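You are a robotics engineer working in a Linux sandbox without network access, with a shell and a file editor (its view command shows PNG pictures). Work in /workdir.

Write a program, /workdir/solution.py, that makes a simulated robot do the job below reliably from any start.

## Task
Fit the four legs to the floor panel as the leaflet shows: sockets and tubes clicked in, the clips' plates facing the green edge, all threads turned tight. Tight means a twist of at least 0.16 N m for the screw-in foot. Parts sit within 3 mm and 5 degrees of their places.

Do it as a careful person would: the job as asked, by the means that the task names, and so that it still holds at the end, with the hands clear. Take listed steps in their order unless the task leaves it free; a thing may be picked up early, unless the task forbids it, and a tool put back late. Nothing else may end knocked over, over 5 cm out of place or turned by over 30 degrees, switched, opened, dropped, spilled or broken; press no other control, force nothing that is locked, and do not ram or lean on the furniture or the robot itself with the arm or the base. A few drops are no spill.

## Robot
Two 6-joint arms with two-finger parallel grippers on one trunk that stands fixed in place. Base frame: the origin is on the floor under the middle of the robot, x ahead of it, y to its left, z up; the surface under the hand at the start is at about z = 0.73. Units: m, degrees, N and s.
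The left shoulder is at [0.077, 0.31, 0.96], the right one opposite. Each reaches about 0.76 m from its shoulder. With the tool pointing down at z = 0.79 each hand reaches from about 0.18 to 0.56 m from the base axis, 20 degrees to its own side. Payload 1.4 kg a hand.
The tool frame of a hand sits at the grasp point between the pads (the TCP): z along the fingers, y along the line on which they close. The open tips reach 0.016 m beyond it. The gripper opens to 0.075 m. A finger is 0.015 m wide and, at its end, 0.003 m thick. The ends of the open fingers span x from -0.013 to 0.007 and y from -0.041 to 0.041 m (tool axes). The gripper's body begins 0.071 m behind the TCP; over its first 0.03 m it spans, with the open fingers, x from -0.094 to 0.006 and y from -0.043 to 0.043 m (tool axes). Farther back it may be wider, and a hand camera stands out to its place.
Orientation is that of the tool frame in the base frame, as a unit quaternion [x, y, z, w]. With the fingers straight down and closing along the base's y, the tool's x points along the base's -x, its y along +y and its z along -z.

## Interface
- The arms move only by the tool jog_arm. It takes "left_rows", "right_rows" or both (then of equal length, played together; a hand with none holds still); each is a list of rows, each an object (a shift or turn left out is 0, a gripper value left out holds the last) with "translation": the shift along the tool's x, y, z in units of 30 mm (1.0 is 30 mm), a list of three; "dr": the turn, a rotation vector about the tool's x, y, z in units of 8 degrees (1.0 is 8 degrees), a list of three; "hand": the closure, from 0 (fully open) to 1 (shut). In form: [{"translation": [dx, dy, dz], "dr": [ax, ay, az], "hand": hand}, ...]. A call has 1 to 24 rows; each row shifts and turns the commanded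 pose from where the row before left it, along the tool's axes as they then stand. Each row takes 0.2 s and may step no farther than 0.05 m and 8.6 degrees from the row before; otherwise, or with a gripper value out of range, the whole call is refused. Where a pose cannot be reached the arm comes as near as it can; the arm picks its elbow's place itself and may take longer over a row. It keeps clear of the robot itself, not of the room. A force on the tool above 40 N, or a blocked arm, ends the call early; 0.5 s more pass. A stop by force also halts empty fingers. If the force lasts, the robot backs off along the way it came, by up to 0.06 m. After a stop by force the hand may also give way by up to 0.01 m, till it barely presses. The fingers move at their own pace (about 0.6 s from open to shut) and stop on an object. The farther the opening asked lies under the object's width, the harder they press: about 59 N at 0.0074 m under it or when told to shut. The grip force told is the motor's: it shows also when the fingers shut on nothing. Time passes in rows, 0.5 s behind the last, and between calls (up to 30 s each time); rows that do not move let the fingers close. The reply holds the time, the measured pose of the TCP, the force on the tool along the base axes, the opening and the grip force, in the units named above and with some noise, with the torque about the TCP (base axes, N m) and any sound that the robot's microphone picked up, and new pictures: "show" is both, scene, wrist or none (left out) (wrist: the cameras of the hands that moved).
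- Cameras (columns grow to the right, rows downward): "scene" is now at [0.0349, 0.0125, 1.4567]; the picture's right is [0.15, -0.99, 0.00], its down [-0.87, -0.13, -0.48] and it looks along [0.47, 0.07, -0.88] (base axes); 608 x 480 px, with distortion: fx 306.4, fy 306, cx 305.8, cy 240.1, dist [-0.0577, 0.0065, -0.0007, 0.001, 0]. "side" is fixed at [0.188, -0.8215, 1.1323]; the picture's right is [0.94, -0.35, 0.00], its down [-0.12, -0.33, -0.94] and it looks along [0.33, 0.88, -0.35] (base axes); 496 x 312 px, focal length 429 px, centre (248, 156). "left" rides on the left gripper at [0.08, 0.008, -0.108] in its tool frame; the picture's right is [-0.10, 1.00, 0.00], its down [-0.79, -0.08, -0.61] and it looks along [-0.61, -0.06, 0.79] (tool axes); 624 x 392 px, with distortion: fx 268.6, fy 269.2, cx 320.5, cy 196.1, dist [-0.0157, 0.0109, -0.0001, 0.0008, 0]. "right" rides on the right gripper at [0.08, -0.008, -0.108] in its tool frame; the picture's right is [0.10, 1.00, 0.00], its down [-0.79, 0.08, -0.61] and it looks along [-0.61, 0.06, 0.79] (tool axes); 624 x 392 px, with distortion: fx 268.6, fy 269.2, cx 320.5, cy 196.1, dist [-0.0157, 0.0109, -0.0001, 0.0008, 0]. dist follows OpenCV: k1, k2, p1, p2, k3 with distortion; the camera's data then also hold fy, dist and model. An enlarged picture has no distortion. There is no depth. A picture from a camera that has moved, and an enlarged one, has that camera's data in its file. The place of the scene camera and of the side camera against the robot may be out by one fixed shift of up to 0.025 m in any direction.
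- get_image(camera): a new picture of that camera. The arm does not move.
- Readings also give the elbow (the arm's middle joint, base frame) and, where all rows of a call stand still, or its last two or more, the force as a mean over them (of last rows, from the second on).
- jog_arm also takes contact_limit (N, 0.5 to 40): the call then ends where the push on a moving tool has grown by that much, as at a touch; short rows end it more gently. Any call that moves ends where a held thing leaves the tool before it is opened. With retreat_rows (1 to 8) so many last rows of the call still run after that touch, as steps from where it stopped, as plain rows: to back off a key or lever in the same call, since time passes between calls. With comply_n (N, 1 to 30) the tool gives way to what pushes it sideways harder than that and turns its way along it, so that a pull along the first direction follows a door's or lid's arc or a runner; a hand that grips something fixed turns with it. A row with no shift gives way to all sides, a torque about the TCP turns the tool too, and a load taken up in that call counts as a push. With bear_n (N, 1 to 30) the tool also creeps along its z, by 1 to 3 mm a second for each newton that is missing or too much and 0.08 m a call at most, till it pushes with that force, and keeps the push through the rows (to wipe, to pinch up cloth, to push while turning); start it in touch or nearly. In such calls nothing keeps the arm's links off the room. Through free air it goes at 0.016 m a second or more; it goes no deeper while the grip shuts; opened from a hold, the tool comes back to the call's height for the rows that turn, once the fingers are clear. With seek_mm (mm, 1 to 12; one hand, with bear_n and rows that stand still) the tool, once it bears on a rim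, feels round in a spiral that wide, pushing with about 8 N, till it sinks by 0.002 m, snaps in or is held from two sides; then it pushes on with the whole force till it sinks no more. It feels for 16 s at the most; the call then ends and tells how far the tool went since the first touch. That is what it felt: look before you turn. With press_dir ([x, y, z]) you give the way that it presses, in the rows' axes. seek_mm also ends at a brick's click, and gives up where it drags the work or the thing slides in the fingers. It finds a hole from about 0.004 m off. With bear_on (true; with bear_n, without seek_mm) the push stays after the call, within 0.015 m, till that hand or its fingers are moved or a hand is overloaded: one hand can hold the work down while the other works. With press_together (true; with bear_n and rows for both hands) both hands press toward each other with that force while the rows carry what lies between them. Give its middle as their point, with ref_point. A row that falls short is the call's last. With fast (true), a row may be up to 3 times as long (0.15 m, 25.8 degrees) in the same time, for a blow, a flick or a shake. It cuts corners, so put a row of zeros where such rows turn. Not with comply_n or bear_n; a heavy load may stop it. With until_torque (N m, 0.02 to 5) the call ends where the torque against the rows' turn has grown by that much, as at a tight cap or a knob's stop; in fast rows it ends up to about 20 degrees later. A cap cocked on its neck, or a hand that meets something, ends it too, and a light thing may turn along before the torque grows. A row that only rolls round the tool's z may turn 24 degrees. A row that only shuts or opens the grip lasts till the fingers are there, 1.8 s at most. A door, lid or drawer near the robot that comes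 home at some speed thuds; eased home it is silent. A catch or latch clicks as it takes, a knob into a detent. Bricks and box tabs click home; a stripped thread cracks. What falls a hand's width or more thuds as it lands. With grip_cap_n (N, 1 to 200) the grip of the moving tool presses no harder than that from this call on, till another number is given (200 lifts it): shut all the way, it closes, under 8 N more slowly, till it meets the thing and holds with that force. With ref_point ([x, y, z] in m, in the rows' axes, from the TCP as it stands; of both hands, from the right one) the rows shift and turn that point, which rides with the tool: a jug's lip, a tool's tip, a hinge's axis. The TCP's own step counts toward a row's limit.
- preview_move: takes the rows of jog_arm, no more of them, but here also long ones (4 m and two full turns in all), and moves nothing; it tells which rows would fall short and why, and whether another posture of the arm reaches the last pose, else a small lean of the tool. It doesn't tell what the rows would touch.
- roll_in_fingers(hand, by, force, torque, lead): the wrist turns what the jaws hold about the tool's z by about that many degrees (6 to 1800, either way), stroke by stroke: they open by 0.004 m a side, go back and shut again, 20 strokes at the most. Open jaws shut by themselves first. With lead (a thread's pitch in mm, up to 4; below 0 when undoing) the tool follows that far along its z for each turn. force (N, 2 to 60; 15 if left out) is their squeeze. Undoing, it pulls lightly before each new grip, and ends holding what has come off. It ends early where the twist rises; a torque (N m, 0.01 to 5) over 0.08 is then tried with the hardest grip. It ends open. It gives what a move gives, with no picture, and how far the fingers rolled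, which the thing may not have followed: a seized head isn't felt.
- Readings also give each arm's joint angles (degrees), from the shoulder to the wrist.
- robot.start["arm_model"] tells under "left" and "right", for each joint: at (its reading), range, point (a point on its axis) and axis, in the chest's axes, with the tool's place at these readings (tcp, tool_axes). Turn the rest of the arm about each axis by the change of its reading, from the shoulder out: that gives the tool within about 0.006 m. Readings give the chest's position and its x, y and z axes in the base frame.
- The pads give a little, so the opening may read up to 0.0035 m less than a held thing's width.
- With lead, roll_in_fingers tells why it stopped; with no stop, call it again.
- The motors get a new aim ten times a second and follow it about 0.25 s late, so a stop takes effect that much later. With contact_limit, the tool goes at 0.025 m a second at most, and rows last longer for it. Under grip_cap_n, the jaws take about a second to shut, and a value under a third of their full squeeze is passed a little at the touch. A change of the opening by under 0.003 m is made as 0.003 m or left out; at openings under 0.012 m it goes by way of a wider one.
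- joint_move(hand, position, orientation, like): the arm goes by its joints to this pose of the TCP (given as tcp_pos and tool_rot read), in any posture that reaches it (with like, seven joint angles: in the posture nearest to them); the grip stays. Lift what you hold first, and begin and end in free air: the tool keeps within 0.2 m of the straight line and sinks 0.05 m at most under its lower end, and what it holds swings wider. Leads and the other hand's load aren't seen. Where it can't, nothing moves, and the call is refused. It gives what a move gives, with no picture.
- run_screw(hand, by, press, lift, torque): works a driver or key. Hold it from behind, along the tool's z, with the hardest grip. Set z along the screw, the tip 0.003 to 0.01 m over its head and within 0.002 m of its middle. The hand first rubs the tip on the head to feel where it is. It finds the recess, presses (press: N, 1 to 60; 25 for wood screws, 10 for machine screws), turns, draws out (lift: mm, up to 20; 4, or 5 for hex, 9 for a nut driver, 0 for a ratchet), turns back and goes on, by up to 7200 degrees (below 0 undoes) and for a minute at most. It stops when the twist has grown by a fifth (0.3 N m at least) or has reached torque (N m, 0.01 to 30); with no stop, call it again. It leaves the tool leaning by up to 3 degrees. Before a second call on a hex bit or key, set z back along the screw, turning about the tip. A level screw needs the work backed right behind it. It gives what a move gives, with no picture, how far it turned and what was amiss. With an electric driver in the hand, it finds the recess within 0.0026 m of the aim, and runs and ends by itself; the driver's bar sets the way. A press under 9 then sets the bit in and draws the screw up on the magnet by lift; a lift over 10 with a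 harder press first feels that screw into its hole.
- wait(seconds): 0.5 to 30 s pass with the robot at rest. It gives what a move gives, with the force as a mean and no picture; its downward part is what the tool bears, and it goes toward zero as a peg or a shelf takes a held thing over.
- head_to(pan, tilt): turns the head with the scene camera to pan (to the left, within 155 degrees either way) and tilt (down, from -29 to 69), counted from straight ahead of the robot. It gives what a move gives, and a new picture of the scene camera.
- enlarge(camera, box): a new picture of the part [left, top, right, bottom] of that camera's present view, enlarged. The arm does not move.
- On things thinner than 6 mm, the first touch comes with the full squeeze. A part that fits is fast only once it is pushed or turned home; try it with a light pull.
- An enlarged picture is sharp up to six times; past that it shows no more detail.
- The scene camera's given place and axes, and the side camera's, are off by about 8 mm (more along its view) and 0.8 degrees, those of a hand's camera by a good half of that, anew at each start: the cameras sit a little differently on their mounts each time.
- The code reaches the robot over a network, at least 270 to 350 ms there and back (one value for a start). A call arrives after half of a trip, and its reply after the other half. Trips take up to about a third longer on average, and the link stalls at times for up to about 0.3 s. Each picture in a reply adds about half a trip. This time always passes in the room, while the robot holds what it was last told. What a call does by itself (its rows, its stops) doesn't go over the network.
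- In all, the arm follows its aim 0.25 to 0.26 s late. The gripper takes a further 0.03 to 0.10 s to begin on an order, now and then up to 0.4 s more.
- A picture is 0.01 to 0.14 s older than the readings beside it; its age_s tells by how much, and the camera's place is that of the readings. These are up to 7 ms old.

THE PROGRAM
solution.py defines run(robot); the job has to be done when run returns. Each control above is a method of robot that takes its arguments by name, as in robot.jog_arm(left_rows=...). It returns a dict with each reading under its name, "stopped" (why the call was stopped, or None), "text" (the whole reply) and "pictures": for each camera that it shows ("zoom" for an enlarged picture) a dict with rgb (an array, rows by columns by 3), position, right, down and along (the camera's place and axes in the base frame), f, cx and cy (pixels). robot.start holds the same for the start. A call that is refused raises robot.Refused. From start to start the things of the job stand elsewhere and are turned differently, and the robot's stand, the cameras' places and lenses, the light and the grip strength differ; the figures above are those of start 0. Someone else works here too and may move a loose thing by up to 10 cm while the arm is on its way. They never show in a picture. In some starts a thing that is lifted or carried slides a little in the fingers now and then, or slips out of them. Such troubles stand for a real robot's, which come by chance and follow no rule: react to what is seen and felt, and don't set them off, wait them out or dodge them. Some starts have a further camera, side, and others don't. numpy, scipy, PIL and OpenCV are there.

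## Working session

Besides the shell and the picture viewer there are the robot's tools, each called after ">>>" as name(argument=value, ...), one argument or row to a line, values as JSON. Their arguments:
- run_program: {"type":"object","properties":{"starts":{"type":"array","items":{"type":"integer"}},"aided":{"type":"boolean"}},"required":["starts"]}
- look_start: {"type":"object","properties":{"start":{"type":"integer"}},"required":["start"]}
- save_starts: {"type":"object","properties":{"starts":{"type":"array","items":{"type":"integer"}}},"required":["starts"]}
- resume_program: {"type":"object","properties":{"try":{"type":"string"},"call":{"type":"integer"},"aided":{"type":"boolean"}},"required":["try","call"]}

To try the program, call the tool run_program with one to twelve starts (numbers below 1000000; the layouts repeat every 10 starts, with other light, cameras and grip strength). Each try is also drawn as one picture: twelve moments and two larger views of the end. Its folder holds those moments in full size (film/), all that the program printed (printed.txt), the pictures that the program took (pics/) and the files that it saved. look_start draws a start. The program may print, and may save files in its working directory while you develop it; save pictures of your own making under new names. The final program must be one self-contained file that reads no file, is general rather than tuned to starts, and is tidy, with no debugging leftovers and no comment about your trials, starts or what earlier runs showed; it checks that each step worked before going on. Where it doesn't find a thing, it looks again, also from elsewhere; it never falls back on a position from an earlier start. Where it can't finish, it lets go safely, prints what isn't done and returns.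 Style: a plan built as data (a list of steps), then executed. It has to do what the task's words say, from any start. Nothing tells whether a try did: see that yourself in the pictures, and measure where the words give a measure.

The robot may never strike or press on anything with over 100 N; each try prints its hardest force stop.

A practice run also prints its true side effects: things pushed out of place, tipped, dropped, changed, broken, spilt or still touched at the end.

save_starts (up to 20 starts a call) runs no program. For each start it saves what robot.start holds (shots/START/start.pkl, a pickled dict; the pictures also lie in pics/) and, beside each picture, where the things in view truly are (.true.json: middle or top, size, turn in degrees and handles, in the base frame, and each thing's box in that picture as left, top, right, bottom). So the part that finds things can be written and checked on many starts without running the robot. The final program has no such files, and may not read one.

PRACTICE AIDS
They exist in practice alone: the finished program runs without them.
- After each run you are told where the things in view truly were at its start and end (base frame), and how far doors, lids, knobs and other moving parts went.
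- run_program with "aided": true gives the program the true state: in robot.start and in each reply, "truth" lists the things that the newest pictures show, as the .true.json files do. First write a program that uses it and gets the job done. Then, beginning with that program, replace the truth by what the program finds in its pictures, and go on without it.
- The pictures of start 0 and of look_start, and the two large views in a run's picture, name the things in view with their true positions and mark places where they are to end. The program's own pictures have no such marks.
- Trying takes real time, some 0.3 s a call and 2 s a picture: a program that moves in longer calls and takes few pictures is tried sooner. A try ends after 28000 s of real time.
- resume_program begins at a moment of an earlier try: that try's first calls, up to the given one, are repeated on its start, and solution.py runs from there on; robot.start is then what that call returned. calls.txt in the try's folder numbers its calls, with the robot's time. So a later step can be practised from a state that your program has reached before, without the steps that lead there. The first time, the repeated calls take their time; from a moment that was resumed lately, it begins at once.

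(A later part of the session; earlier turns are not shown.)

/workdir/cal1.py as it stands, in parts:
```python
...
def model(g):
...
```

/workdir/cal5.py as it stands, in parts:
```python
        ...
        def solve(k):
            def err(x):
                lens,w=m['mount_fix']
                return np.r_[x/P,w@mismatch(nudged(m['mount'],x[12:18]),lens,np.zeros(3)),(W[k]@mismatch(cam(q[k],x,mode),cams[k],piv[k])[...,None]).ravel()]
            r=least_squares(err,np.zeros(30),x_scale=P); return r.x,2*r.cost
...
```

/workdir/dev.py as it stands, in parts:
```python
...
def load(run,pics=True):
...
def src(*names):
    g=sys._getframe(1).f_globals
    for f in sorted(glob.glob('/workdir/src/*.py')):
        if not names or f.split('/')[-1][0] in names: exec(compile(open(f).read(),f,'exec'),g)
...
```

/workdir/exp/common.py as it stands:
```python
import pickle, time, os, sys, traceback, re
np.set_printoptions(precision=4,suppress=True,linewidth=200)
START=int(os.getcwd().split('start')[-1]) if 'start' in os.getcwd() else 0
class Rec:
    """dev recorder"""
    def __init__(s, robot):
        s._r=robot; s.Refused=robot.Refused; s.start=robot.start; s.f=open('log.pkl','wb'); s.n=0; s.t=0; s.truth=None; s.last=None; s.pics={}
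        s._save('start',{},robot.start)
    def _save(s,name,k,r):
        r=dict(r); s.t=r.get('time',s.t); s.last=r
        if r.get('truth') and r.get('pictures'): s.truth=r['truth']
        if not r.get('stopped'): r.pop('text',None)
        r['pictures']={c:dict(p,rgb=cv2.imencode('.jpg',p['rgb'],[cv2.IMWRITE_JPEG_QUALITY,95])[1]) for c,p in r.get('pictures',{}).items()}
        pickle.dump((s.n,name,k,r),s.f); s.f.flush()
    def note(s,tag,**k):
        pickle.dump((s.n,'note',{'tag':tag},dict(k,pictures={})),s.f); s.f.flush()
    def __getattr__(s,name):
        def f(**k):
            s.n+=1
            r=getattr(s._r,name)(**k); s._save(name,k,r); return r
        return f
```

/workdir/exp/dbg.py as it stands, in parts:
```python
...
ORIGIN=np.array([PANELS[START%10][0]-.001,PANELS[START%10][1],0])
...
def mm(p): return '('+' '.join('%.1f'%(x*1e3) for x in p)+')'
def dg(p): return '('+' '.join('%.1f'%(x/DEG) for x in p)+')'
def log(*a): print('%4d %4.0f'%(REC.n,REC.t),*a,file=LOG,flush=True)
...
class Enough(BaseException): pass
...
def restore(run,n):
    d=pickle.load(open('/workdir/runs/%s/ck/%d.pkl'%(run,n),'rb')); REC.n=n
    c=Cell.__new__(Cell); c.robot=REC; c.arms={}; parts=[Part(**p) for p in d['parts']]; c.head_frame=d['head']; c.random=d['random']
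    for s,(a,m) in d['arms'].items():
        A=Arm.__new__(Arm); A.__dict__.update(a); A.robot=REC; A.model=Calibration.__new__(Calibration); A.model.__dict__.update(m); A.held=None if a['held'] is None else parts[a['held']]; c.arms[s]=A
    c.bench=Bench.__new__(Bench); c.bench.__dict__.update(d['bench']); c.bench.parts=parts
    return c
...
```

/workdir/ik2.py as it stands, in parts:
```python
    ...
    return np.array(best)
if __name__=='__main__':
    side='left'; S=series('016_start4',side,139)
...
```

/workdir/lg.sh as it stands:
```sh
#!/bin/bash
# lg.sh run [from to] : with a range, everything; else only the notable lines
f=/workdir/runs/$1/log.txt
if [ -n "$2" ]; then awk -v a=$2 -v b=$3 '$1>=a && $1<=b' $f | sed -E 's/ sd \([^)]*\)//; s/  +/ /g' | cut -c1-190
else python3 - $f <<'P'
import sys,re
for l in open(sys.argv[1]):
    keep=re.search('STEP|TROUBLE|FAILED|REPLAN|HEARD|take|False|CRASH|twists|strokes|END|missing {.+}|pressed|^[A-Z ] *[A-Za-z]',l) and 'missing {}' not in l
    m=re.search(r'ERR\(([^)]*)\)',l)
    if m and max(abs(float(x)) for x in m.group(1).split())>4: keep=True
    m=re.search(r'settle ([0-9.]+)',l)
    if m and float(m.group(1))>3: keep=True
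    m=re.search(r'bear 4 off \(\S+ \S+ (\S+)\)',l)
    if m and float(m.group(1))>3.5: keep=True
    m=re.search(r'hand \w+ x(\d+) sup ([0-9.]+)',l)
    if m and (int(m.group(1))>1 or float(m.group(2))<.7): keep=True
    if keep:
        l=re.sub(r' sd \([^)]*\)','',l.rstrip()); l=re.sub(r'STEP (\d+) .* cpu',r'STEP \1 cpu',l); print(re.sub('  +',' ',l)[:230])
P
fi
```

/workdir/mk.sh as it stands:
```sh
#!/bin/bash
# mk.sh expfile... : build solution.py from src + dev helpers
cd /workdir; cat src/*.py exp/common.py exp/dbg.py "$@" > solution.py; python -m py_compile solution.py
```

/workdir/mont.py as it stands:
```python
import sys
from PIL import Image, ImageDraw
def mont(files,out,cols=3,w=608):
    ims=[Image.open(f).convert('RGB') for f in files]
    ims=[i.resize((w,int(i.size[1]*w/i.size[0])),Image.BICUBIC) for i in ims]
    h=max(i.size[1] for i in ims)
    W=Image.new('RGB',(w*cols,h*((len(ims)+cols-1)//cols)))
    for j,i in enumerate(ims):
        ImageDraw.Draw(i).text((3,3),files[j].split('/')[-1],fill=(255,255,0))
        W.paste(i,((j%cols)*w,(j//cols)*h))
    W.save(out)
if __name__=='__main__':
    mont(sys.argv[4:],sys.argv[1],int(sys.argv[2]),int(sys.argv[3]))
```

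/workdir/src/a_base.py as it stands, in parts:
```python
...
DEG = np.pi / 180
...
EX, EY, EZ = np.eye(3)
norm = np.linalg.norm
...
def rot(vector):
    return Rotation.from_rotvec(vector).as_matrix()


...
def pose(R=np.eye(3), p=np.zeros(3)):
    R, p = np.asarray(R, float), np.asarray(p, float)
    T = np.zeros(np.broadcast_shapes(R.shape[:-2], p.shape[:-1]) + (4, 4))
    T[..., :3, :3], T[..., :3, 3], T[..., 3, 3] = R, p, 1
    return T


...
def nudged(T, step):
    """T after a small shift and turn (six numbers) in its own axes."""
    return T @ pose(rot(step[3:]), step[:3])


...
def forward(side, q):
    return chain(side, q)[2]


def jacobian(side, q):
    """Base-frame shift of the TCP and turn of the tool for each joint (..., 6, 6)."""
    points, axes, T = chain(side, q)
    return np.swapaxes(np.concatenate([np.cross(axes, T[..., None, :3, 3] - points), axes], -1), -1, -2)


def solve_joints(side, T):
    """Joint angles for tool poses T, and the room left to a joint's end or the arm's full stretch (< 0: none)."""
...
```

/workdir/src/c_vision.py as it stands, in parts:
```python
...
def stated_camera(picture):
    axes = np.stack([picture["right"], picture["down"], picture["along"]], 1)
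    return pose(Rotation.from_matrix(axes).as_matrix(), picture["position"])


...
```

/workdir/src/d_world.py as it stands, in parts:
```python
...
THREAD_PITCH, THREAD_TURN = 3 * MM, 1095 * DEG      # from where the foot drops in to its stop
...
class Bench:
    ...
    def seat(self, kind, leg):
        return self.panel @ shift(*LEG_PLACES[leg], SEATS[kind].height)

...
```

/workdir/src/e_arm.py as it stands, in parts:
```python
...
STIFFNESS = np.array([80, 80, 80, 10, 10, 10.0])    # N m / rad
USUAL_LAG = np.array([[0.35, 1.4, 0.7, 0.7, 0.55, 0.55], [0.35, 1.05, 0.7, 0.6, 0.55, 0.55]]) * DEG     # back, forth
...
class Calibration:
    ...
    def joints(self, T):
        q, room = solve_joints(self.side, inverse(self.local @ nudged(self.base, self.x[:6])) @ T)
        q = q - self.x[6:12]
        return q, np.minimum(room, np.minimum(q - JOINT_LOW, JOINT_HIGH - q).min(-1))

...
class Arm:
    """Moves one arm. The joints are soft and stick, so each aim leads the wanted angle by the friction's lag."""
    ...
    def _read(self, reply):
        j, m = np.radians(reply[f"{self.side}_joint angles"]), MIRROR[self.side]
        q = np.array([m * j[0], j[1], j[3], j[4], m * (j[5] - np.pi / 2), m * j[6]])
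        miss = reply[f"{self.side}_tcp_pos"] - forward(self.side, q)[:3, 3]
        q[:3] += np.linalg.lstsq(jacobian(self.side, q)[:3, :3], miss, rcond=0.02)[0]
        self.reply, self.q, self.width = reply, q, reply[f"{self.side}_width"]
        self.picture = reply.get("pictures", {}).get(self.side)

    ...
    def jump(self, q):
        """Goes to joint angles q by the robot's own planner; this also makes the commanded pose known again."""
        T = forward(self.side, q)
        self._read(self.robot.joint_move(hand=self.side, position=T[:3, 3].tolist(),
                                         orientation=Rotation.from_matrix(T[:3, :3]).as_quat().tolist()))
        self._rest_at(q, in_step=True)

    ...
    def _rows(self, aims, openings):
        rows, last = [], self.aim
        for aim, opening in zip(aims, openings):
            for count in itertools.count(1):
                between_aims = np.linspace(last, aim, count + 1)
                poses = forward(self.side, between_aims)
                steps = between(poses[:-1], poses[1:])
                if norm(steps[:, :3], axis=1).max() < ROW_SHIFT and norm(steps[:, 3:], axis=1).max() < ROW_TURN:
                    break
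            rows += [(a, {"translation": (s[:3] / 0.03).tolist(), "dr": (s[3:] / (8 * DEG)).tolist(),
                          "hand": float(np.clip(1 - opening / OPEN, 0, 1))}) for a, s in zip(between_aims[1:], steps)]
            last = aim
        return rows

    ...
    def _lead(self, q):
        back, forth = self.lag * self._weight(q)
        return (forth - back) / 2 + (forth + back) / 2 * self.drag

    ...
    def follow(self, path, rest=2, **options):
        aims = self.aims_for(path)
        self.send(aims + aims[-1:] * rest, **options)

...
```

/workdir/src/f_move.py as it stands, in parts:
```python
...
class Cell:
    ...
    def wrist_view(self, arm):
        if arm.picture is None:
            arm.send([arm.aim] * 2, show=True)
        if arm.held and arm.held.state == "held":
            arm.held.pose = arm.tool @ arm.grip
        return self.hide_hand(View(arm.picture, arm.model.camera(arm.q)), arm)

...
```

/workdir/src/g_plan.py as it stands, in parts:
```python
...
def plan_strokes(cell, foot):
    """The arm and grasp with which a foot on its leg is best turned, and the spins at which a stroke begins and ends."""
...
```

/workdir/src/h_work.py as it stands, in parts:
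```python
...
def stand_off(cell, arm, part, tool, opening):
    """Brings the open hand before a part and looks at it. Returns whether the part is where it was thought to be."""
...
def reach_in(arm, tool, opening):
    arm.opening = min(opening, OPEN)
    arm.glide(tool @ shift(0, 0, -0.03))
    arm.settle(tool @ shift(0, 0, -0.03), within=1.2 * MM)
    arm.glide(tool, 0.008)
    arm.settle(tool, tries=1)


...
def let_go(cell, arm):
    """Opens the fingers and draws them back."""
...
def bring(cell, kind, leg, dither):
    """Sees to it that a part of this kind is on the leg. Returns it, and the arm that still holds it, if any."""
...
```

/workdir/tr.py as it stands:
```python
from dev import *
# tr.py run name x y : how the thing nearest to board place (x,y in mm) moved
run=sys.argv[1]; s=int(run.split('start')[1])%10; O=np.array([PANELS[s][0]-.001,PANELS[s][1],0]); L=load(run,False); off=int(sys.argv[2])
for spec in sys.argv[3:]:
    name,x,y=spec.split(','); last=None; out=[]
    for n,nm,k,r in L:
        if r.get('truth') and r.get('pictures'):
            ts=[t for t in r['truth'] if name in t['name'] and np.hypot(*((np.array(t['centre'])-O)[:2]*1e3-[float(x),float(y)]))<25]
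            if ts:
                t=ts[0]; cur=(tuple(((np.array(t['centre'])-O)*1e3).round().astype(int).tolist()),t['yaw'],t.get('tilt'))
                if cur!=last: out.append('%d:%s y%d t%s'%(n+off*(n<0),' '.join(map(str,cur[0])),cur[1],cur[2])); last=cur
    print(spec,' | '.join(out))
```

```bash
cd /workdir && export OMP_NUM_THREADS=1 OPENBLAS_NUM_THREADS=1 && python tr.py 017_start0 0 clip,-70,-100 panel,0,0; ./lg.sh 017_start0 | tail -22 | cut -c1-120; python - <<'E'
from dev import *
L=load('018_start7',False)
print([n for n,nm,k,r in L if r.get('truth') and r.get('pictures') and any('clip' in t['name'] and t['centre'][1]<-.15 for t in r['truth'])])
for n,nm,k,r in L:
    if 568<=n+299<=600 or 568<=n<=600:
        if nm=='jog_arm' and 568<=n<=600: print(n,len(k['right_rows']),r['right_width'],r['right_wrist_force'],r['right_torque'],r['right_tcp_pos'],r.get('heard',''))
E
```

```text
clip,-70,-100 303:-83 -101 889 y-92 t2 | 310:-71 -102 869 y-90 t1 | 319:-72 -100 792 y-90 t0 | 564:-72 -99 792 y-95 t0
panel,0,0 0:1 0 748 y-90 t0
 404 770 TROUBLE Trouble('no clip can be brought to leg 4') plan_next < bring < slide_on < f < execute
 418 779 missing {'clip': 1}
 434 795 missing {'clip': 1}
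 447 810 missing {'clip': 1}
 447 810 STEP 11 cpu 92
 448 830 missing {'clip': 1}
 449 845 missing {'clip': 1}
 450 856 take foot (-50.1 319.2 771.5) t0 left h9 lean 10
 465 889 take foot (-50.7 240.3 771.5) t0 left h9 lean 5
 481 915 take foot (-47.9 340.9 773.2) t1 left h9 lean -10
 488 926 settle 3.8 in 1 q3 68
 499 945 take foot (-47.8 241.0 772.4) t0 left h9 lean 0
 514 970 take foot (-48.1 339.4 773.0) t0 left h2 lean 0
 530 996 take foot (-89.4 419.0 760.6) t0 left h9 lean 0
 547 1023 take foot (-71.4 319.1 771.3) t1 left h9 lean 5
 563 1049 take foot (-109.8 417.6 760.3) t0 left h9 lean -25
 582 1083 TROUBLE Trouble('no clip has got to leg 4') bring < slide_on < f < execute
 597 1095 missing {'clip': 1}
 613 1111 missing {'clip': 1}
 626 1126 missing {'clip': 1}
 626 1126 TROUBLE Enough() f < execute < run
 626 1126 END cpu 147
[310, 311, 315, 316, 326, 327, 331, 332, 337, 338, 343, 344, 348, 349, 357, 358, 367, 368, 376, 377, 383, 384, 394, 395, 397, 398, 405, 406, 412, 413, 425, 426, 464, 465, 473, 474, 480, 481, 495, 496, 541, 542, 549, 550, 554, 555, 567, 568, 693, 694, 702, 703, 709, 710, 723, 724, 787, 788, 789, 790, 791, 792, 793, 794, 795, 796, 797, 799, 800, 804, 805, 806, 807, 808, 809, 810, 811, 812, 813, 814, 816, 817, 824, 825, 830, 831, 832, 833, 834, 835, 836, 837, 838, 839, 840, 842, 843, 847, 848, 849, 850, 851, 852, 853, 854, 855, 856, 857]
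569 4 0.0607 [0.0, -0.8, 2.8] [-0.06, 0.02, 0.05] [0.4038, -0.19, 0.9089] 
570 3 0.0607 [-1.0, 0.2, -0.1] [0.05, 0.07, -0.05] [0.4051, -0.1916, 0.9088] 
571 3 0.0607 [0.2, 1.2, 0.0] [-0.08, 0.03, -0.03] [0.4056, -0.191, 0.9088] 
572 6 0.0607 [-0.5, 1.1, 1.3] [-0.05, 0.01, -0.04] [0.4049, -0.1916, 0.8785] 
573 3 0.0607 [5.4, 1.7, -0.5] [-0.03, 0.02, -0.01] [0.4061, -0.1889, 0.8822] 
574 3 0.0457 [5.2, 1.2, 0.2] [-0.05, 0.03, -0.03] [0.4071, -0.1899, 0.8828] 
575 11 0.0457 [6.7, 1.4, 0.9] [-0.01, 0.09, 0.11] [0.4085, -0.1899, 0.8818] 
576 3 0.0607 [3.5, 1.2, 0.1] [0.01, 0.0, 0.03] [0.4073, -0.1901, 0.8811] 
577 20 0.0607 [7.0, 1.7, -0.6] [-0.04, 0.02, -0.07] [0.406, -0.1924, 0.8792] 
578 3 0.0457 [2.7, 0.2, 0.5] [-0.09, 0.07, -0.09] [0.4067, -0.1916, 0.879] 
579 20 0.0457 [6.5, 2.3, 0.6] [-0.09, 0.15, 0.12] [0.4084, -0.1897, 0.8787] 
580 3 0.0607 [6.3, 2.0, 0.4] [0.01, 0.03, 0.07] [0.4082, -0.1897, 0.879] 
581 20 0.0607 [3.6, 2.3, -1.1] [-0.05, 0.0, 0.02] [0.4037, -0.1923, 0.8785] 
582 3 0.0455 [5.9, 1.6, 0.2] [-0.01, 0.12, -0.03] [0.4061, -0.1921, 0.8784] 
583 20 0.0455 [7.3, 2.2, 1.4] [-0.07, 0.03, 0.08] [0.4077, -0.1894, 0.8782] 
584 3 0.0607 [6.1, 1.3, 0.1] [-0.02, 0.05, 0.07] [0.4062, -0.1903, 0.8772] 
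585 20 0.0607 [5.5, 1.5, -0.3] [-0.05, 0.0, -0.08] [0.4041, -0.1927, 0.8772] 
586 3 0.0455 [5.5, 1.2, 0.0] [-0.03, 0.25, -0.07] [0.4058, -0.1925, 0.8773] 
587 3 0.0455 [-4.8, -1.5, 0.7] [-0.02, -0.05, 0.11] [0.4059, -0.1949, 0.8767] 
588 3 0.0455 [-5.9, -1.2, 0.4] [-0.04, 0.04, 0.09] [0.4059, -0.1947, 0.8767] 
589 3 0.0455 [-4.6, -2.3, -0.3] [0.01, -0.07, 0.09] [0.4061, -0.1945, 0.8769] 
590 18 0.0455 [6.6, 2.6, 0.5] [-0.03, 0.18, 0.07] [0.4071, -0.1887, 0.8773] 
591 3 0.0607 [5.1, 2.2, -0.3] [0.0, 0.03, 0.05] [0.407, -0.1895, 0.8771] 
592 20 0.0607 [6.8, 1.7, -0.2] [-0.05, 0.04, -0.05] [0.4045, -0.1933, 0.8767] 
593 3 0.0455 [6.1, 1.7, -1.2] [-0.14, 0.28, -0.08] [0.4059, -0.1932, 0.8764] 
594 3 0.0455 [-5.5, -3.6, 0.0] [0.03, 0.07, 0.07] [0.4057, -0.1949, 0.8759] 
595 3 0.0455 [-3.3, -2.4, -0.1] [0.03, 0.02, 0.09] [0.4058, -0.1948, 0.8759] 
596 3 0.0455 [-4.6, -1.5, -1.1] [0.0, -0.02, 0.07] [0.4057, -0.1947, 0.8759] 
597 3 0.0455 [-4.2, -2.4, 0.8] [-0.02, 0.11, 0.09] [0.4054, -0.1947, 0.8759] 
598 3 0.0455 [-3.0, -1.9, -0.3] [0.0, -0.01, 0.08] [0.4057, -0.1945, 0.8761] 
599 17 0.0455 [7.9, 2.7, -0.1] [-0.13, 0.25, 0.07] [0.4067, -0.1886, 0.8763] 
600 3 0.0607 [5.5, 2.1, 0.0] [0.05, 0.01, 0.05] [0.4066, -0.19, 0.877] 
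```

```bash
cd /workdir && export OMP_NUM_THREADS=1 OPENBLAS_NUM_THREADS=1 && python - <<'E'
from dev import *
for run,f in (('017_start0',lambda t:abs(t['centre'][1]-.01)<.02 and abs(t['centre'][0]-.4)<.02),):
  L=load(run,False); out=[]
  for n,nm,k,r in L:
    if r.get('truth') and r.get('pictures') and n>318:
        for t in r['truth']:
            if 'clip' in t['name'] and f(t): out.append('%d/%d:%d'%(n,r['time'],t['yaw'])); last=t
  print(' '.join(out)); print(last)
E
grep "seated clip (-6[0-9.]* -" runs/017_start0/log.txt runs/018_start7/log.txt | cut -c1-150; ls runs/018_start7/film
```

```text
runs/017_start0/log.txt: 355  670     seated clip (-65.5 -99.9) 0.65 (-0.0 -1.2 0.4|-0.3 0.3 -0.9)
runs/017_start0/log.txt: 418  779     seated clip (-65.6 -99.9) 0.68 (0.1 -1.2 0.6|-0.3 0.2 -0.8)
runs/017_start0/log.txt: 597 1095     seated clip (-65.6 -99.9) 0.67 (0.4 -0.6 0.3|0.7 -0.1 -5.4)
runs/018_start7/log.txt: 797 1660     seated clip (-67.9 -99.4) 0.93 (0.4 -1.0 0.8|0.2 0.6 -17.9)
runs/018_start7/log.txt: 814 1687     seated clip (-67.9 -99.4) 0.94 (0.3 -0.9 0.8|0.2 0.6 -17.9)
runs/018_start7/log.txt: 840 1730     seated clip (-67.9 -99.4) 0.96 (0.4 -0.1 0.3|0.3 0.5 -28.9)
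runs/018_start7/log.txt: 857 1759     seated clip (-67.9 -99.5) 0.96 (0.4 -0.1 0.3|0.3 0.5 -28.9)
00_0s.png
01_64s.png
02_115s.png
03_187s.png
04_290s.png
05_450s.png
06_730s.png
07_906s.png
08_1117s.png
09_1379s.png
10_1660s.png
11_1765s.pngTraceback (most recent call last):
  File "<stdin>", line 7, in <module>
KeyError: 'time'
```

```bash
cd /workdir && export OMP_NUM_THREADS=1 OPENBLAS_NUM_THREADS=1 && python - <<'E'
from dev import *
for run,f in (('017_start0',lambda t:abs(t['centre'][1]-.01)<.02 and abs(t['centre'][0]-.4)<.02),):
  L=load(run,False); out=[]; T=0
  for n,nm,k,r in L:
    T=r.get('time',T)
    if r.get('truth') and r.get('pictures') and n>318 and nm!='enlarge':
        for t in r['truth']:
            if 'clip' in t['name'] and f(t): out.append('%d/%d:%d'%(n,T,t['yaw'])); last=t
  print(' '.join(out)); print(last)
E
python - <<'E'
import cv2,numpy as np
ims=[cv2.imread('/workdir/runs/018_start7/film/'+f) for f in ('08_1117s.png','09_1379s.png','10_1660s.png')]
print(ims[0].shape)
cv2.imwrite('/workdir/v/a.png',np.hstack([cv2.resize(i[130:330,260:460],None,fx=3,fy=3,interpolation=cv2.INTER_CUBIC) for i in ims]))
E
python mont.py v/b.png 3 500 runs/018_start7/dbg/0{327,344,568,800,817,825}_*.jpg
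```

```text
319/605:-90 321/611:-90 331/631:-90 339/648:-90 345/669:-90 356/687:-90 372/702:-90 385/721:-90 386/737:-90 396/757:-90 408/778:-90 419/795:-90 435/810:-90 448/829:-90 449/845:-90 450/855:-90 451/866:-90 458/878:-90 466/890:-90 472/901:-90 482/917:-90 491/932:-90 500/946:-90 507/958:-90 515/971:-90 523/984:-90 531/997:-90 539/1010:-90 548/1024:-90 556/1038:-90 564/1053:-95 573/1069:-95 587/1095:-95 598/1110:-95 614/1125:-95
{'name': 'plinth clip', 'centre': [0.403, 0.011, 0.792], 'size': [0.042, 0.053, 0.018], 'yaw': -95.0, 'tilt': 0, 'foot_top_z': [0.783, 0.801]}
(400, 640, 3)
```

View /workdir/v/b.png

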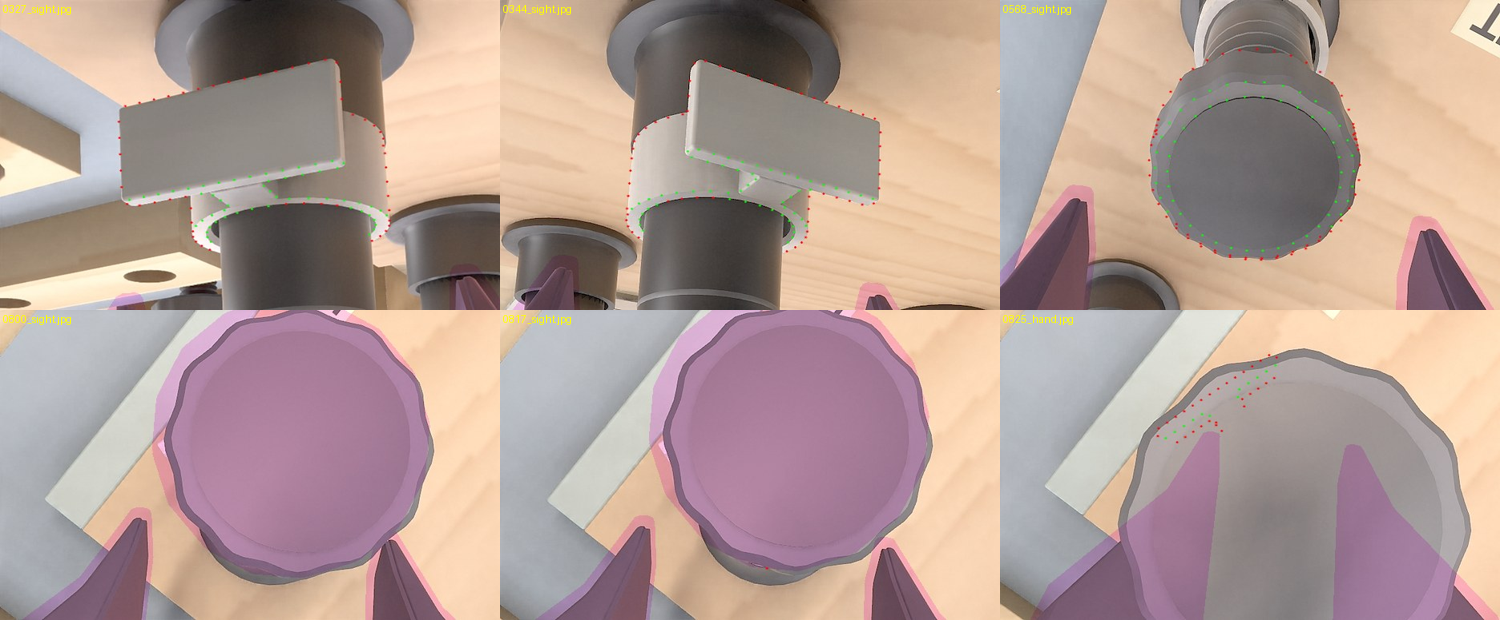

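```bash
cd /workdir
sed -n '394,397p' runs/018_start7/calls.txt | cut -c1-150; ls runs/018_start7/ck
cat > exp/opt.py <<'E'
RESUME=('018_start7',395); MOST_TROUBLES=1
def tru(name,p):
    t=min((t for t in REC.truth if name in t['name']),key=lambda t:norm(np.array(t['centre'])-ORIGIN-p)); return '%s y%d'%(mm(np.array(t['centre'])-ORIGIN),t['yaw'])
def screw_in(cell,kind,leg,dither):
    bench=cell.bench; foot,arm=bring(cell,kind,leg,dither)
    if arm: let_go(cell,arm)
    arm,grasp,first,last=plan_strokes(cell,foot); opening=grasp.width+0.014
    def tool(spin,turned): return bench.seat(kind,leg)@pose(rot(EZ*spin),-EZ*THREAD_PITCH*min(turned,THREAD_TURN)/(2*np.pi))@grasp.tool
    def arc(start,end,screwing):
        spins=np.linspace(start,end,int(abs(end-start)/(7.5*DEG))+2)[1:]
        return arm.model.joints(np.array([tool(s,foot.turned+screwing*(start-s)) for s in spins]))[0]
    def along(s): return (arm.model.joints(tool(s-DEG/2,foot.turned))[0]-arm.model.joints(tool(s+DEG/2,foot.turned))[0])/DEG
    ss=np.arange(first,last-1e-6,-5*DEG); noise=np.array([abs(along(s))@(STIFFNESS*USUAL_LAG.mean(0)) for s in ss]); s0=ss[noise.argmin()]
    log('noise',noise.round(2),'along',along(s0),'q',dg(arm.model.joints(tool(s0,0))[0]))
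    spin=first; stand_off(cell,arm,foot,tool((first+last)/2,0),opening); reach_in(arm,tool((first+last)/2,0),opening); arm.follow(arc((first+last)/2,first,False)); arm.held=foot
    def stroke(F,a,b,step):
        nonlocal spin
        if abs(spin-a)>1e-6: arm.follow(arc(spin,a,False))
        spin=a; arm.grasp(0,F); out=['w%.1f g%.0f'%(arm.width*1e3,arm.reply[arm.side+'_gripper_force'])]
        while spin>b+1e-6:
            d=min(step,spin-b); arm.follow(arc(spin,spin-d,True)); spin-=d; foot.turned+=d
            out.append('%.2f/%.1f'%((STIFFNESS*(arm.goal-arm.q))@along(spin),arm.width*1e3))
        arm.grasp(opening); arm.picture=None; cell.wrist_view(arm)
        log('F',F,'turned %d'%(foot.turned/DEG),' '.join(out),'foot',tru('foot',foot.middle),'panel',tru('panel',foot.middle))
    while foot.turned<960*DEG: stroke(8,first,last,20*DEG)
    a,b=min(first,s0+20*DEG),max(last,s0-20*DEG)
    for F in (8,8,8,8,8,4,6,12,16,22): stroke(F,a,b,5*DEG)
    for F in (8,12): stroke(F,first,last,20*DEG)
    foot.state='fitted'; let_go(cell,arm); raise Enough()
E
./mk.sh exp/opt.py
```

```text
394 774.4 s jog_arm
395 775.0 s enlarge
396 780.6 s jog_arm
397 784.1 s jog_arm
299.pkl
344.pkl
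395.pkl
463.pkl
538.pkl
692.pkl
785.pkl
797.pkl
814.pkl
840.pkl
```

>>> resume_program(
  try="018_start7",
  call=395,
  aided=true,
)

```text
start 7: the program ran to its end; ended at 1308 s after 269 calls; force stops 0; side effects: none; picture: runs/019_start7/film.png
truly, at the start (base frame, m): plinth clip middle [0.567, 0.32, 0.748], turned -86.0 degrees; plinth clip middle [0.658, 0.147, 0.748], turned -27.0 degrees; leg socket middle [0.317, 0.218, 0.758], turned -122.0 degrees; leg tube middle [0.634, -0.482, 0.755], turned -13.0 degrees; screw-in foot middle [0.564, -0.534, 0.758], turned 8.0 degrees; leg socket middle [0.299, 0.309, 0.757], turned 167.0 degrees; leg tube middle [0.354, -0.451, 0.755], turned -160.0 degrees; screw-in foot middle [0.31, -0.306, 0.758], turned 108.0 degrees; leg socket middle [0.548, 0.167, 0.757], turned -18.0 degrees; leg tube middle [0.428, -0.534, 0.755], turned -52.0 degrees; screw-in foot middle [0.607, -0.336, 0.758], turned -65.0 degrees; leg socket middle [0.448, 0.34, 0.757], turned -21.0 degrees; leg tube middle [0.478, -0.416, 0.786], turned 105.0 degrees; screw-in foot middle [0.308, -0.388, 0.758], turned -16.0 degrees; leg kit board middle [0.475, -0.09, 0.747], turned -90.0 degrees; unit floor panel middle [0.476, -0.09, 0.748], turned -90.0 degrees
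truly, at the end (base frame, m): plinth clip middle [0.396, -0.188, 0.792], turned -93.0 degrees; plinth clip middle [0.402, 0.011, 0.792], turned -91.0 degrees; leg socket middle [0.552, -0.195, 0.765], turned 176.0 degrees; leg tube middle [0.409, 0.01, 0.809], turned 172.0 degrees; screw-in foot middle [0.564, -0.534, 0.758], turned 8.0 degrees; leg socket middle [0.409, 0.01, 0.765], turned 125.0 degrees; leg tube middle [0.559, 0.005, 0.809], turned -94.0 degrees; screw-in foot middle [0.31, -0.306, 0.758], turned 108.0 degrees; leg socket middle [0.402, -0.189, 0.765], turned -78.0 degrees; leg tube middle [0.402, -0.189, 0.809], turned 145.0 degrees; screw-in foot middle [0.607, -0.336, 0.758], turned -65.0 degrees; leg socket middle [0.559, 0.005, 0.765], turned -63.0 degrees; leg tube middle [0.552, -0.195, 0.809], turned 133.0 degrees; screw-in foot middle [0.552, -0.195, 0.854], turned 47.0 degrees
truly, parts that move: way bar (green end pushed in: it drives in; red: o slides from -5 (shut) to 5 (open) mm: 5 at the start, 5 to 5 on the way, 5 at the end
Not done: screw in the foot of leg 2 till it is tight; screw in the foot of leg 3 till it is tight; screw in the foot of leg 4 till it is tight; park the hands and inspect the work.
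calls 664 time 1308 cpu 4
```

```bash
cd /workdir; grep -A40 strokes runs/019_start7/log.txt | cut -c1-230
```

```text
 420  822   strokes right lean 30 120
 420  822 noise [2.01 1.78 1.58 1.41 1.26 1.11 0.98 0.85 0.73 0.61 0.49 0.38 0.26 0.25 0.36 0.48 0.59 0.71 0.83 0.96 1.09 1.24 1.39 1.55 1.74] along [ 0.1076  0.0125 -0.0248  0.0325  0.5523  0.9602] q (12.2 38.0 79.5 32.9 0.4 3.3)
 421  824     fix r OK x1 0.87/60 0.95/35 surprise (-0.0 -0.0 -0.5|-0.1 0.0 -0.1) sd (0.6 0.5 0.4) panel (0.5 -0.2) -0.0
 422  824     sight foot True x1 sup 0.91/122 o0.96 c0.81 slide 0.0 moved (-1.4 -0.2 1.5|0.2 -0.5 0.0) ERR(-1.0 -0.4 -0.3) tilt 0.6/0
 437  854 F 8 turned 119 w47.3 g8 -0.67/47.3 -0.01/47.3 -0.03/47.3 -0.11/47.3 -0.14/47.3 0.46/47.3 foot (85.0 -100.0 862.0) y-69 panel (1.0 0.0 748.0) y-90
 447  876 F 8 turned 239 w47.2 g7 -0.67/47.2 -0.41/47.2 -0.03/47.2 -0.06/47.2 0.31/47.2 0.87/47.2 foot (85.0 -100.0 861.0) y172 panel (1.0 0.0 748.0) y-90
 457  898 F 8 turned 359 w47.2 g7 -1.04/47.2 -0.39/47.2 -0.03/47.2 -0.01/47.2 0.07/47.2 0.80/47.2 foot (85.0 -100.0 860.0) y53 panel (1.0 0.0 748.0) y-90
 467  920 F 8 turned 479 w47.0 g10 -1.41/46.8 -0.59/47.0 -0.11/47.0 0.10/47.0 0.33/46.8 0.89/46.8 foot (85.0 -100.0 859.0) y-66 panel (1.0 0.0 748.0) y-90
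 477  943 F 8 turned 599 w46.6 g10 -1.70/46.6 -0.30/46.6 -0.07/46.6 0.03/46.6 -0.07/46.6 -0.17/46.6 foot (85.0 -100.0 858.0) y175 panel (1.0 0.0 748.0) y-90
 487  965 F 8 turned 719 w46.4 g11 -1.54/46.4 -0.89/46.4 -0.12/46.4 0.21/46.4 0.05/46.4 0.77/46.4 foot (85.0 -100.0 857.0) y57 panel (1.0 0.0 748.0) y-90
 497  987 F 8 turned 839 w46.3 g10 -1.31/46.3 -0.36/46.3 -0.14/46.3 -0.08/46.3 0.70/46.3 0.54/46.3 foot (85.0 -100.0 856.0) y-61 panel (1.0 0.0 748.0) y-90
 507 1010 F 8 turned 959 w46.1 g11 -1.62/46.1 -0.52/46.1 -0.10/46.1 0.19/46.1 1.22/46.1 0.53/46.1 foot (85.0 -100.0 855.0) y179 panel (1.0 0.0 748.0) y-90
 517 1031 F 8 turned 1079 w46.1 g11 -1.63/46.1 -0.47/46.1 -0.21/46.1 0.08/46.1 0.42/46.1 0.64/46.1 foot (85.0 -100.0 854.0) y61 panel (1.0 0.0 748.0) y-90
 529 1053 F 8 turned 1120 w47.3 g7 -0.41/47.3 -0.27/47.0 -0.15/46.3 0.23/46.4 0.36/46.6 0.48/47.0 0.43/47.0 0.50/47.3 foot (85.0 -100.0 854.0) y49 panel (1.0 0.0 748.0) y-90
 541 1075 F 8 turned 1160 w46.6 g7 -0.07/47.0 -0.01/47.2 -0.08/47.5 0.06/47.3 -0.06/46.4 0.29/46.4 0.53/47.0 0.43/47.3 foot (85.0 -100.0 854.0) y49 panel (1.0 0.0 748.0) y-90
 553 1095 F 8 turned 1200 w46.6 g7 -0.17/47.0 0.11/47.2 0.14/47.3 0.11/47.0 0.12/46.4 0.33/46.4 0.60/47.0 0.68/47.3 foot (85.0 -100.0 854.0) y49 panel (1.0 0.0 748.0) y-90
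 565 1116 F 8 turned 1240 w46.4 g12 -0.57/47.0 -0.21/47.3 0.04/47.3 0.20/47.2 0.16/46.4 0.20/46.4 0.37/47.0 0.42/47.3 foot (85.0 -100.0 854.0) y49 panel (1.0 0.0 748.0) y-90
 577 1137 F 8 turned 1280 w46.4 g12 -0.41/47.0 -0.07/47.3 0.17/47.3 0.16/47.2 0.03/46.4 0.16/46.4 0.24/47.2 0.20/47.3 foot (85.0 -100.0 854.0) y49 panel (1.0 0.0 748.0) y-90
 589 1159 F 4 turned 1320 w46.6 g7 -0.11/47.2 -0.03/47.3 -0.03/47.5 0.04/47.3 -0.10/46.3 0.19/46.4 0.09/47.2 -0.04/47.5 foot (85.0 -100.0 854.0) y49 panel (1.0 0.0 748.0) y-90
 601 1181 F 6 turned 1360 w46.6 g7 -0.17/47.0 -0.11/47.3 0.00/47.5 0.07/47.2 0.05/46.3 0.23/46.4 0.39/47.0 0.15/47.3 foot (84.0 -100.0 854.0) y49 panel (1.0 0.0 748.0) y-90
 613 1203 F 12 turned 1400 w46.3 g15 0.04/46.6 0.26/47.0 0.09/47.2 0.11/47.0 0.12/46.3 0.34/46.3 0.55/46.6 0.77/47.2 foot (84.0 -100.0 854.0) y49 panel (1.0 0.0 748.0) y-90
 625 1224 F 16 turned 1440 w46.3 g15 0.24/46.4 0.38/47.0 0.36/47.2 0.35/47.0 0.20/46.3 0.62/46.1 0.70/46.4 0.65/47.0 foot (84.0 -100.0 854.0) y49 panel (1.0 0.0 748.0) y-90
 637 1244 F 22 turned 1480 w46.3 g17 0.25/46.4 0.48/47.0 0.58/47.2 0.56/47.0 0.23/46.4 0.41/45.9 0.79/46.3 0.82/47.0 foot (84.0 -100.0 854.0) y49 panel (0.0 0.0 748.0) y-90
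 647 1267 F 8 turned 1600 w47.0 g12 -1.66/47.0 -0.81/46.4 0.05/47.3 0.23/47.0 0.70/46.4 0.16/47.5 foot (84.0 -101.0 854.0) y49 panel (0.0 0.0 748.0) y-90
 657 1290 F 12 turned 1720 w47.2 g9 -0.94/46.6 -0.56/46.3 -0.13/46.1 0.38/44.5 0.78/41.9 0.09/29.9 foot (77.0 -105.0 854.0) y47 panel (-3.0 -2.0 748.0) y-92
 660 1296 TROUBLE Enough() screw_in < f < execute < run
 664 1308 END cpu 4
```

```bash
cd /workdir && export OMP_NUM_THREADS=1 OPENBLAS_NUM_THREADS=1
cat > t.py <<'E'
from dev import *
src('a','b','c','d','e')
def replay(run,ck,side,off=0):
    d=pickle.load(open('runs/%s/ck/%d.pkl'%ck,'rb')); a=d['arms'][side][0]; T=forward(side,a['aim']); aim=a['aim']; drag=np.zeros(6); out=[]
    A=Arm.__new__(Arm); A.side=side; A.lag=a['lag']
    for n,nm,k,r in load(run,False):
        if n<=ck[1] or nm in('note','start'): continue
        if nm=='joint_move' and k['hand']==side: T=pose(Rotation.from_quat(k['orientation']).as_matrix(),k['position']); aim=solve_joints(side,T)[0]
        if nm=='jog_arm' and side+'_rows' in k:
            before=aim
            for row in k[side+'_rows']:
                T=nudged(T,np.concatenate([np.array(row['translation'])*.03,np.array(row['dr'])*8*DEG])); new=solve_joints(side,T)[0]
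                drag=np.clip(drag+(new-aim)/(.3*DEG),-1,1); aim=new
            A._read(r); A.drag=drag; out.append((n,aim-A._lead(A.q),A.q,A.width,row['hand'],aim-before))
    return out
def weights(side,q,sF=3,sM=.25,sn=(.25,1,.7,.05,.05,.03)):
    J=jacobian(side,q); S=np.diag(np.array([sF,sF,sF*1.3,sM,sM,10])**2)
    return -np.linalg.solve(J.T@S@J+np.diag(np.array(sn)**2),J.T@S[:,5])
if __name__=='__main__':
  for run,ck,side,lo,hi in (('019_start7',('018_start7',395),'right',425,660),('018_start7',('018_start7',463),'left',495,538),('018_start7',('018_start7',538),'right',570,692),('018_start7',('018_start7',692),'left',725,785)):
    line=[]; print(run,ck)
    for n,goal,q,w,hand,moved in replay(run,ck,side):
        if lo<n<hi:
            if hand>.9 and abs(moved).max()>.5*DEG: line.append('%3d'%round(100*weights(side,q)@(STIFFNESS*(goal-q))))
            elif hand<.9 and line: print('  ',n,' '.join(line)); line=[]
E
python t.py
```

```text
019_start7 ('018_start7', 395)
   436   8   7   1   3   4  16
   446   1  -2   0   1   5   5
   456   4   2   2  10   7   4
   466  -2  -2  -6   4   8   9
   476  -6   4   0  -1  -1   2
   486  -2 -10  -3   2   1   9
   496 -13  -2  -5  -2  11   5
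   506  -8   0  -1   0  10   3
   516 -12  -8 -12  -5  -1  23
   528  -1  -4  -4  16  21  26  18  28
   540  26  24   2   0  -5  15  26  22
   552  20  26  21   6   1  19  27  27
   564   9  13  16  12   0  13  22  27
   576   7  17  24  10  -7  10  16  21
   588   7  15   3   1  -8  13   6   4
   600  20   7   9   2  -8  11  27   5
   612  32  38  15   7   1  25  41  37
   624  47  53  45  28   9  45  67  51
   636  51  63  64  51  19  36  73  73
   646   8 -17  13  16  -1   0
   656  25  -1  -1  12  20  -1
018_start7 ('018_start7', 463)
   504  14
   508  10
   512   4
   516   2
   520  14
   524   9
   528   1
   532  13
   537 -14  -3
018_start7 ('018_start7', 538)
   576  10
   580   5
   584   9
   591  12  11   8   4
   600   8   6   4   8   6   8
   614   8   8   5   9   8   8  11   8  10   5   8
   627   5   7   7  10   8   9   9   7   4  10
   648  12   9  10   8  10   7  10   9  12   9   4   9   6   8   7   9   6   4
   668   6   9   7   3   8   7   6   7   6   6   6   8   4   5   9   4  -2
   691  12   8  13   7  10   8   6  12  12  17  17  19  21  27  31  33  31  34  80  22
018_start7 ('018_start7', 692)
   731   5
   735   3
   739   1
   743   3
   747  -4
   751  -1
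   755  -6
   760  -7  -6
   772  -4   0  -3  -2   1  -1  -1   1  -1
   784  -2  -5  -4  10  25  25  26  70  22
```

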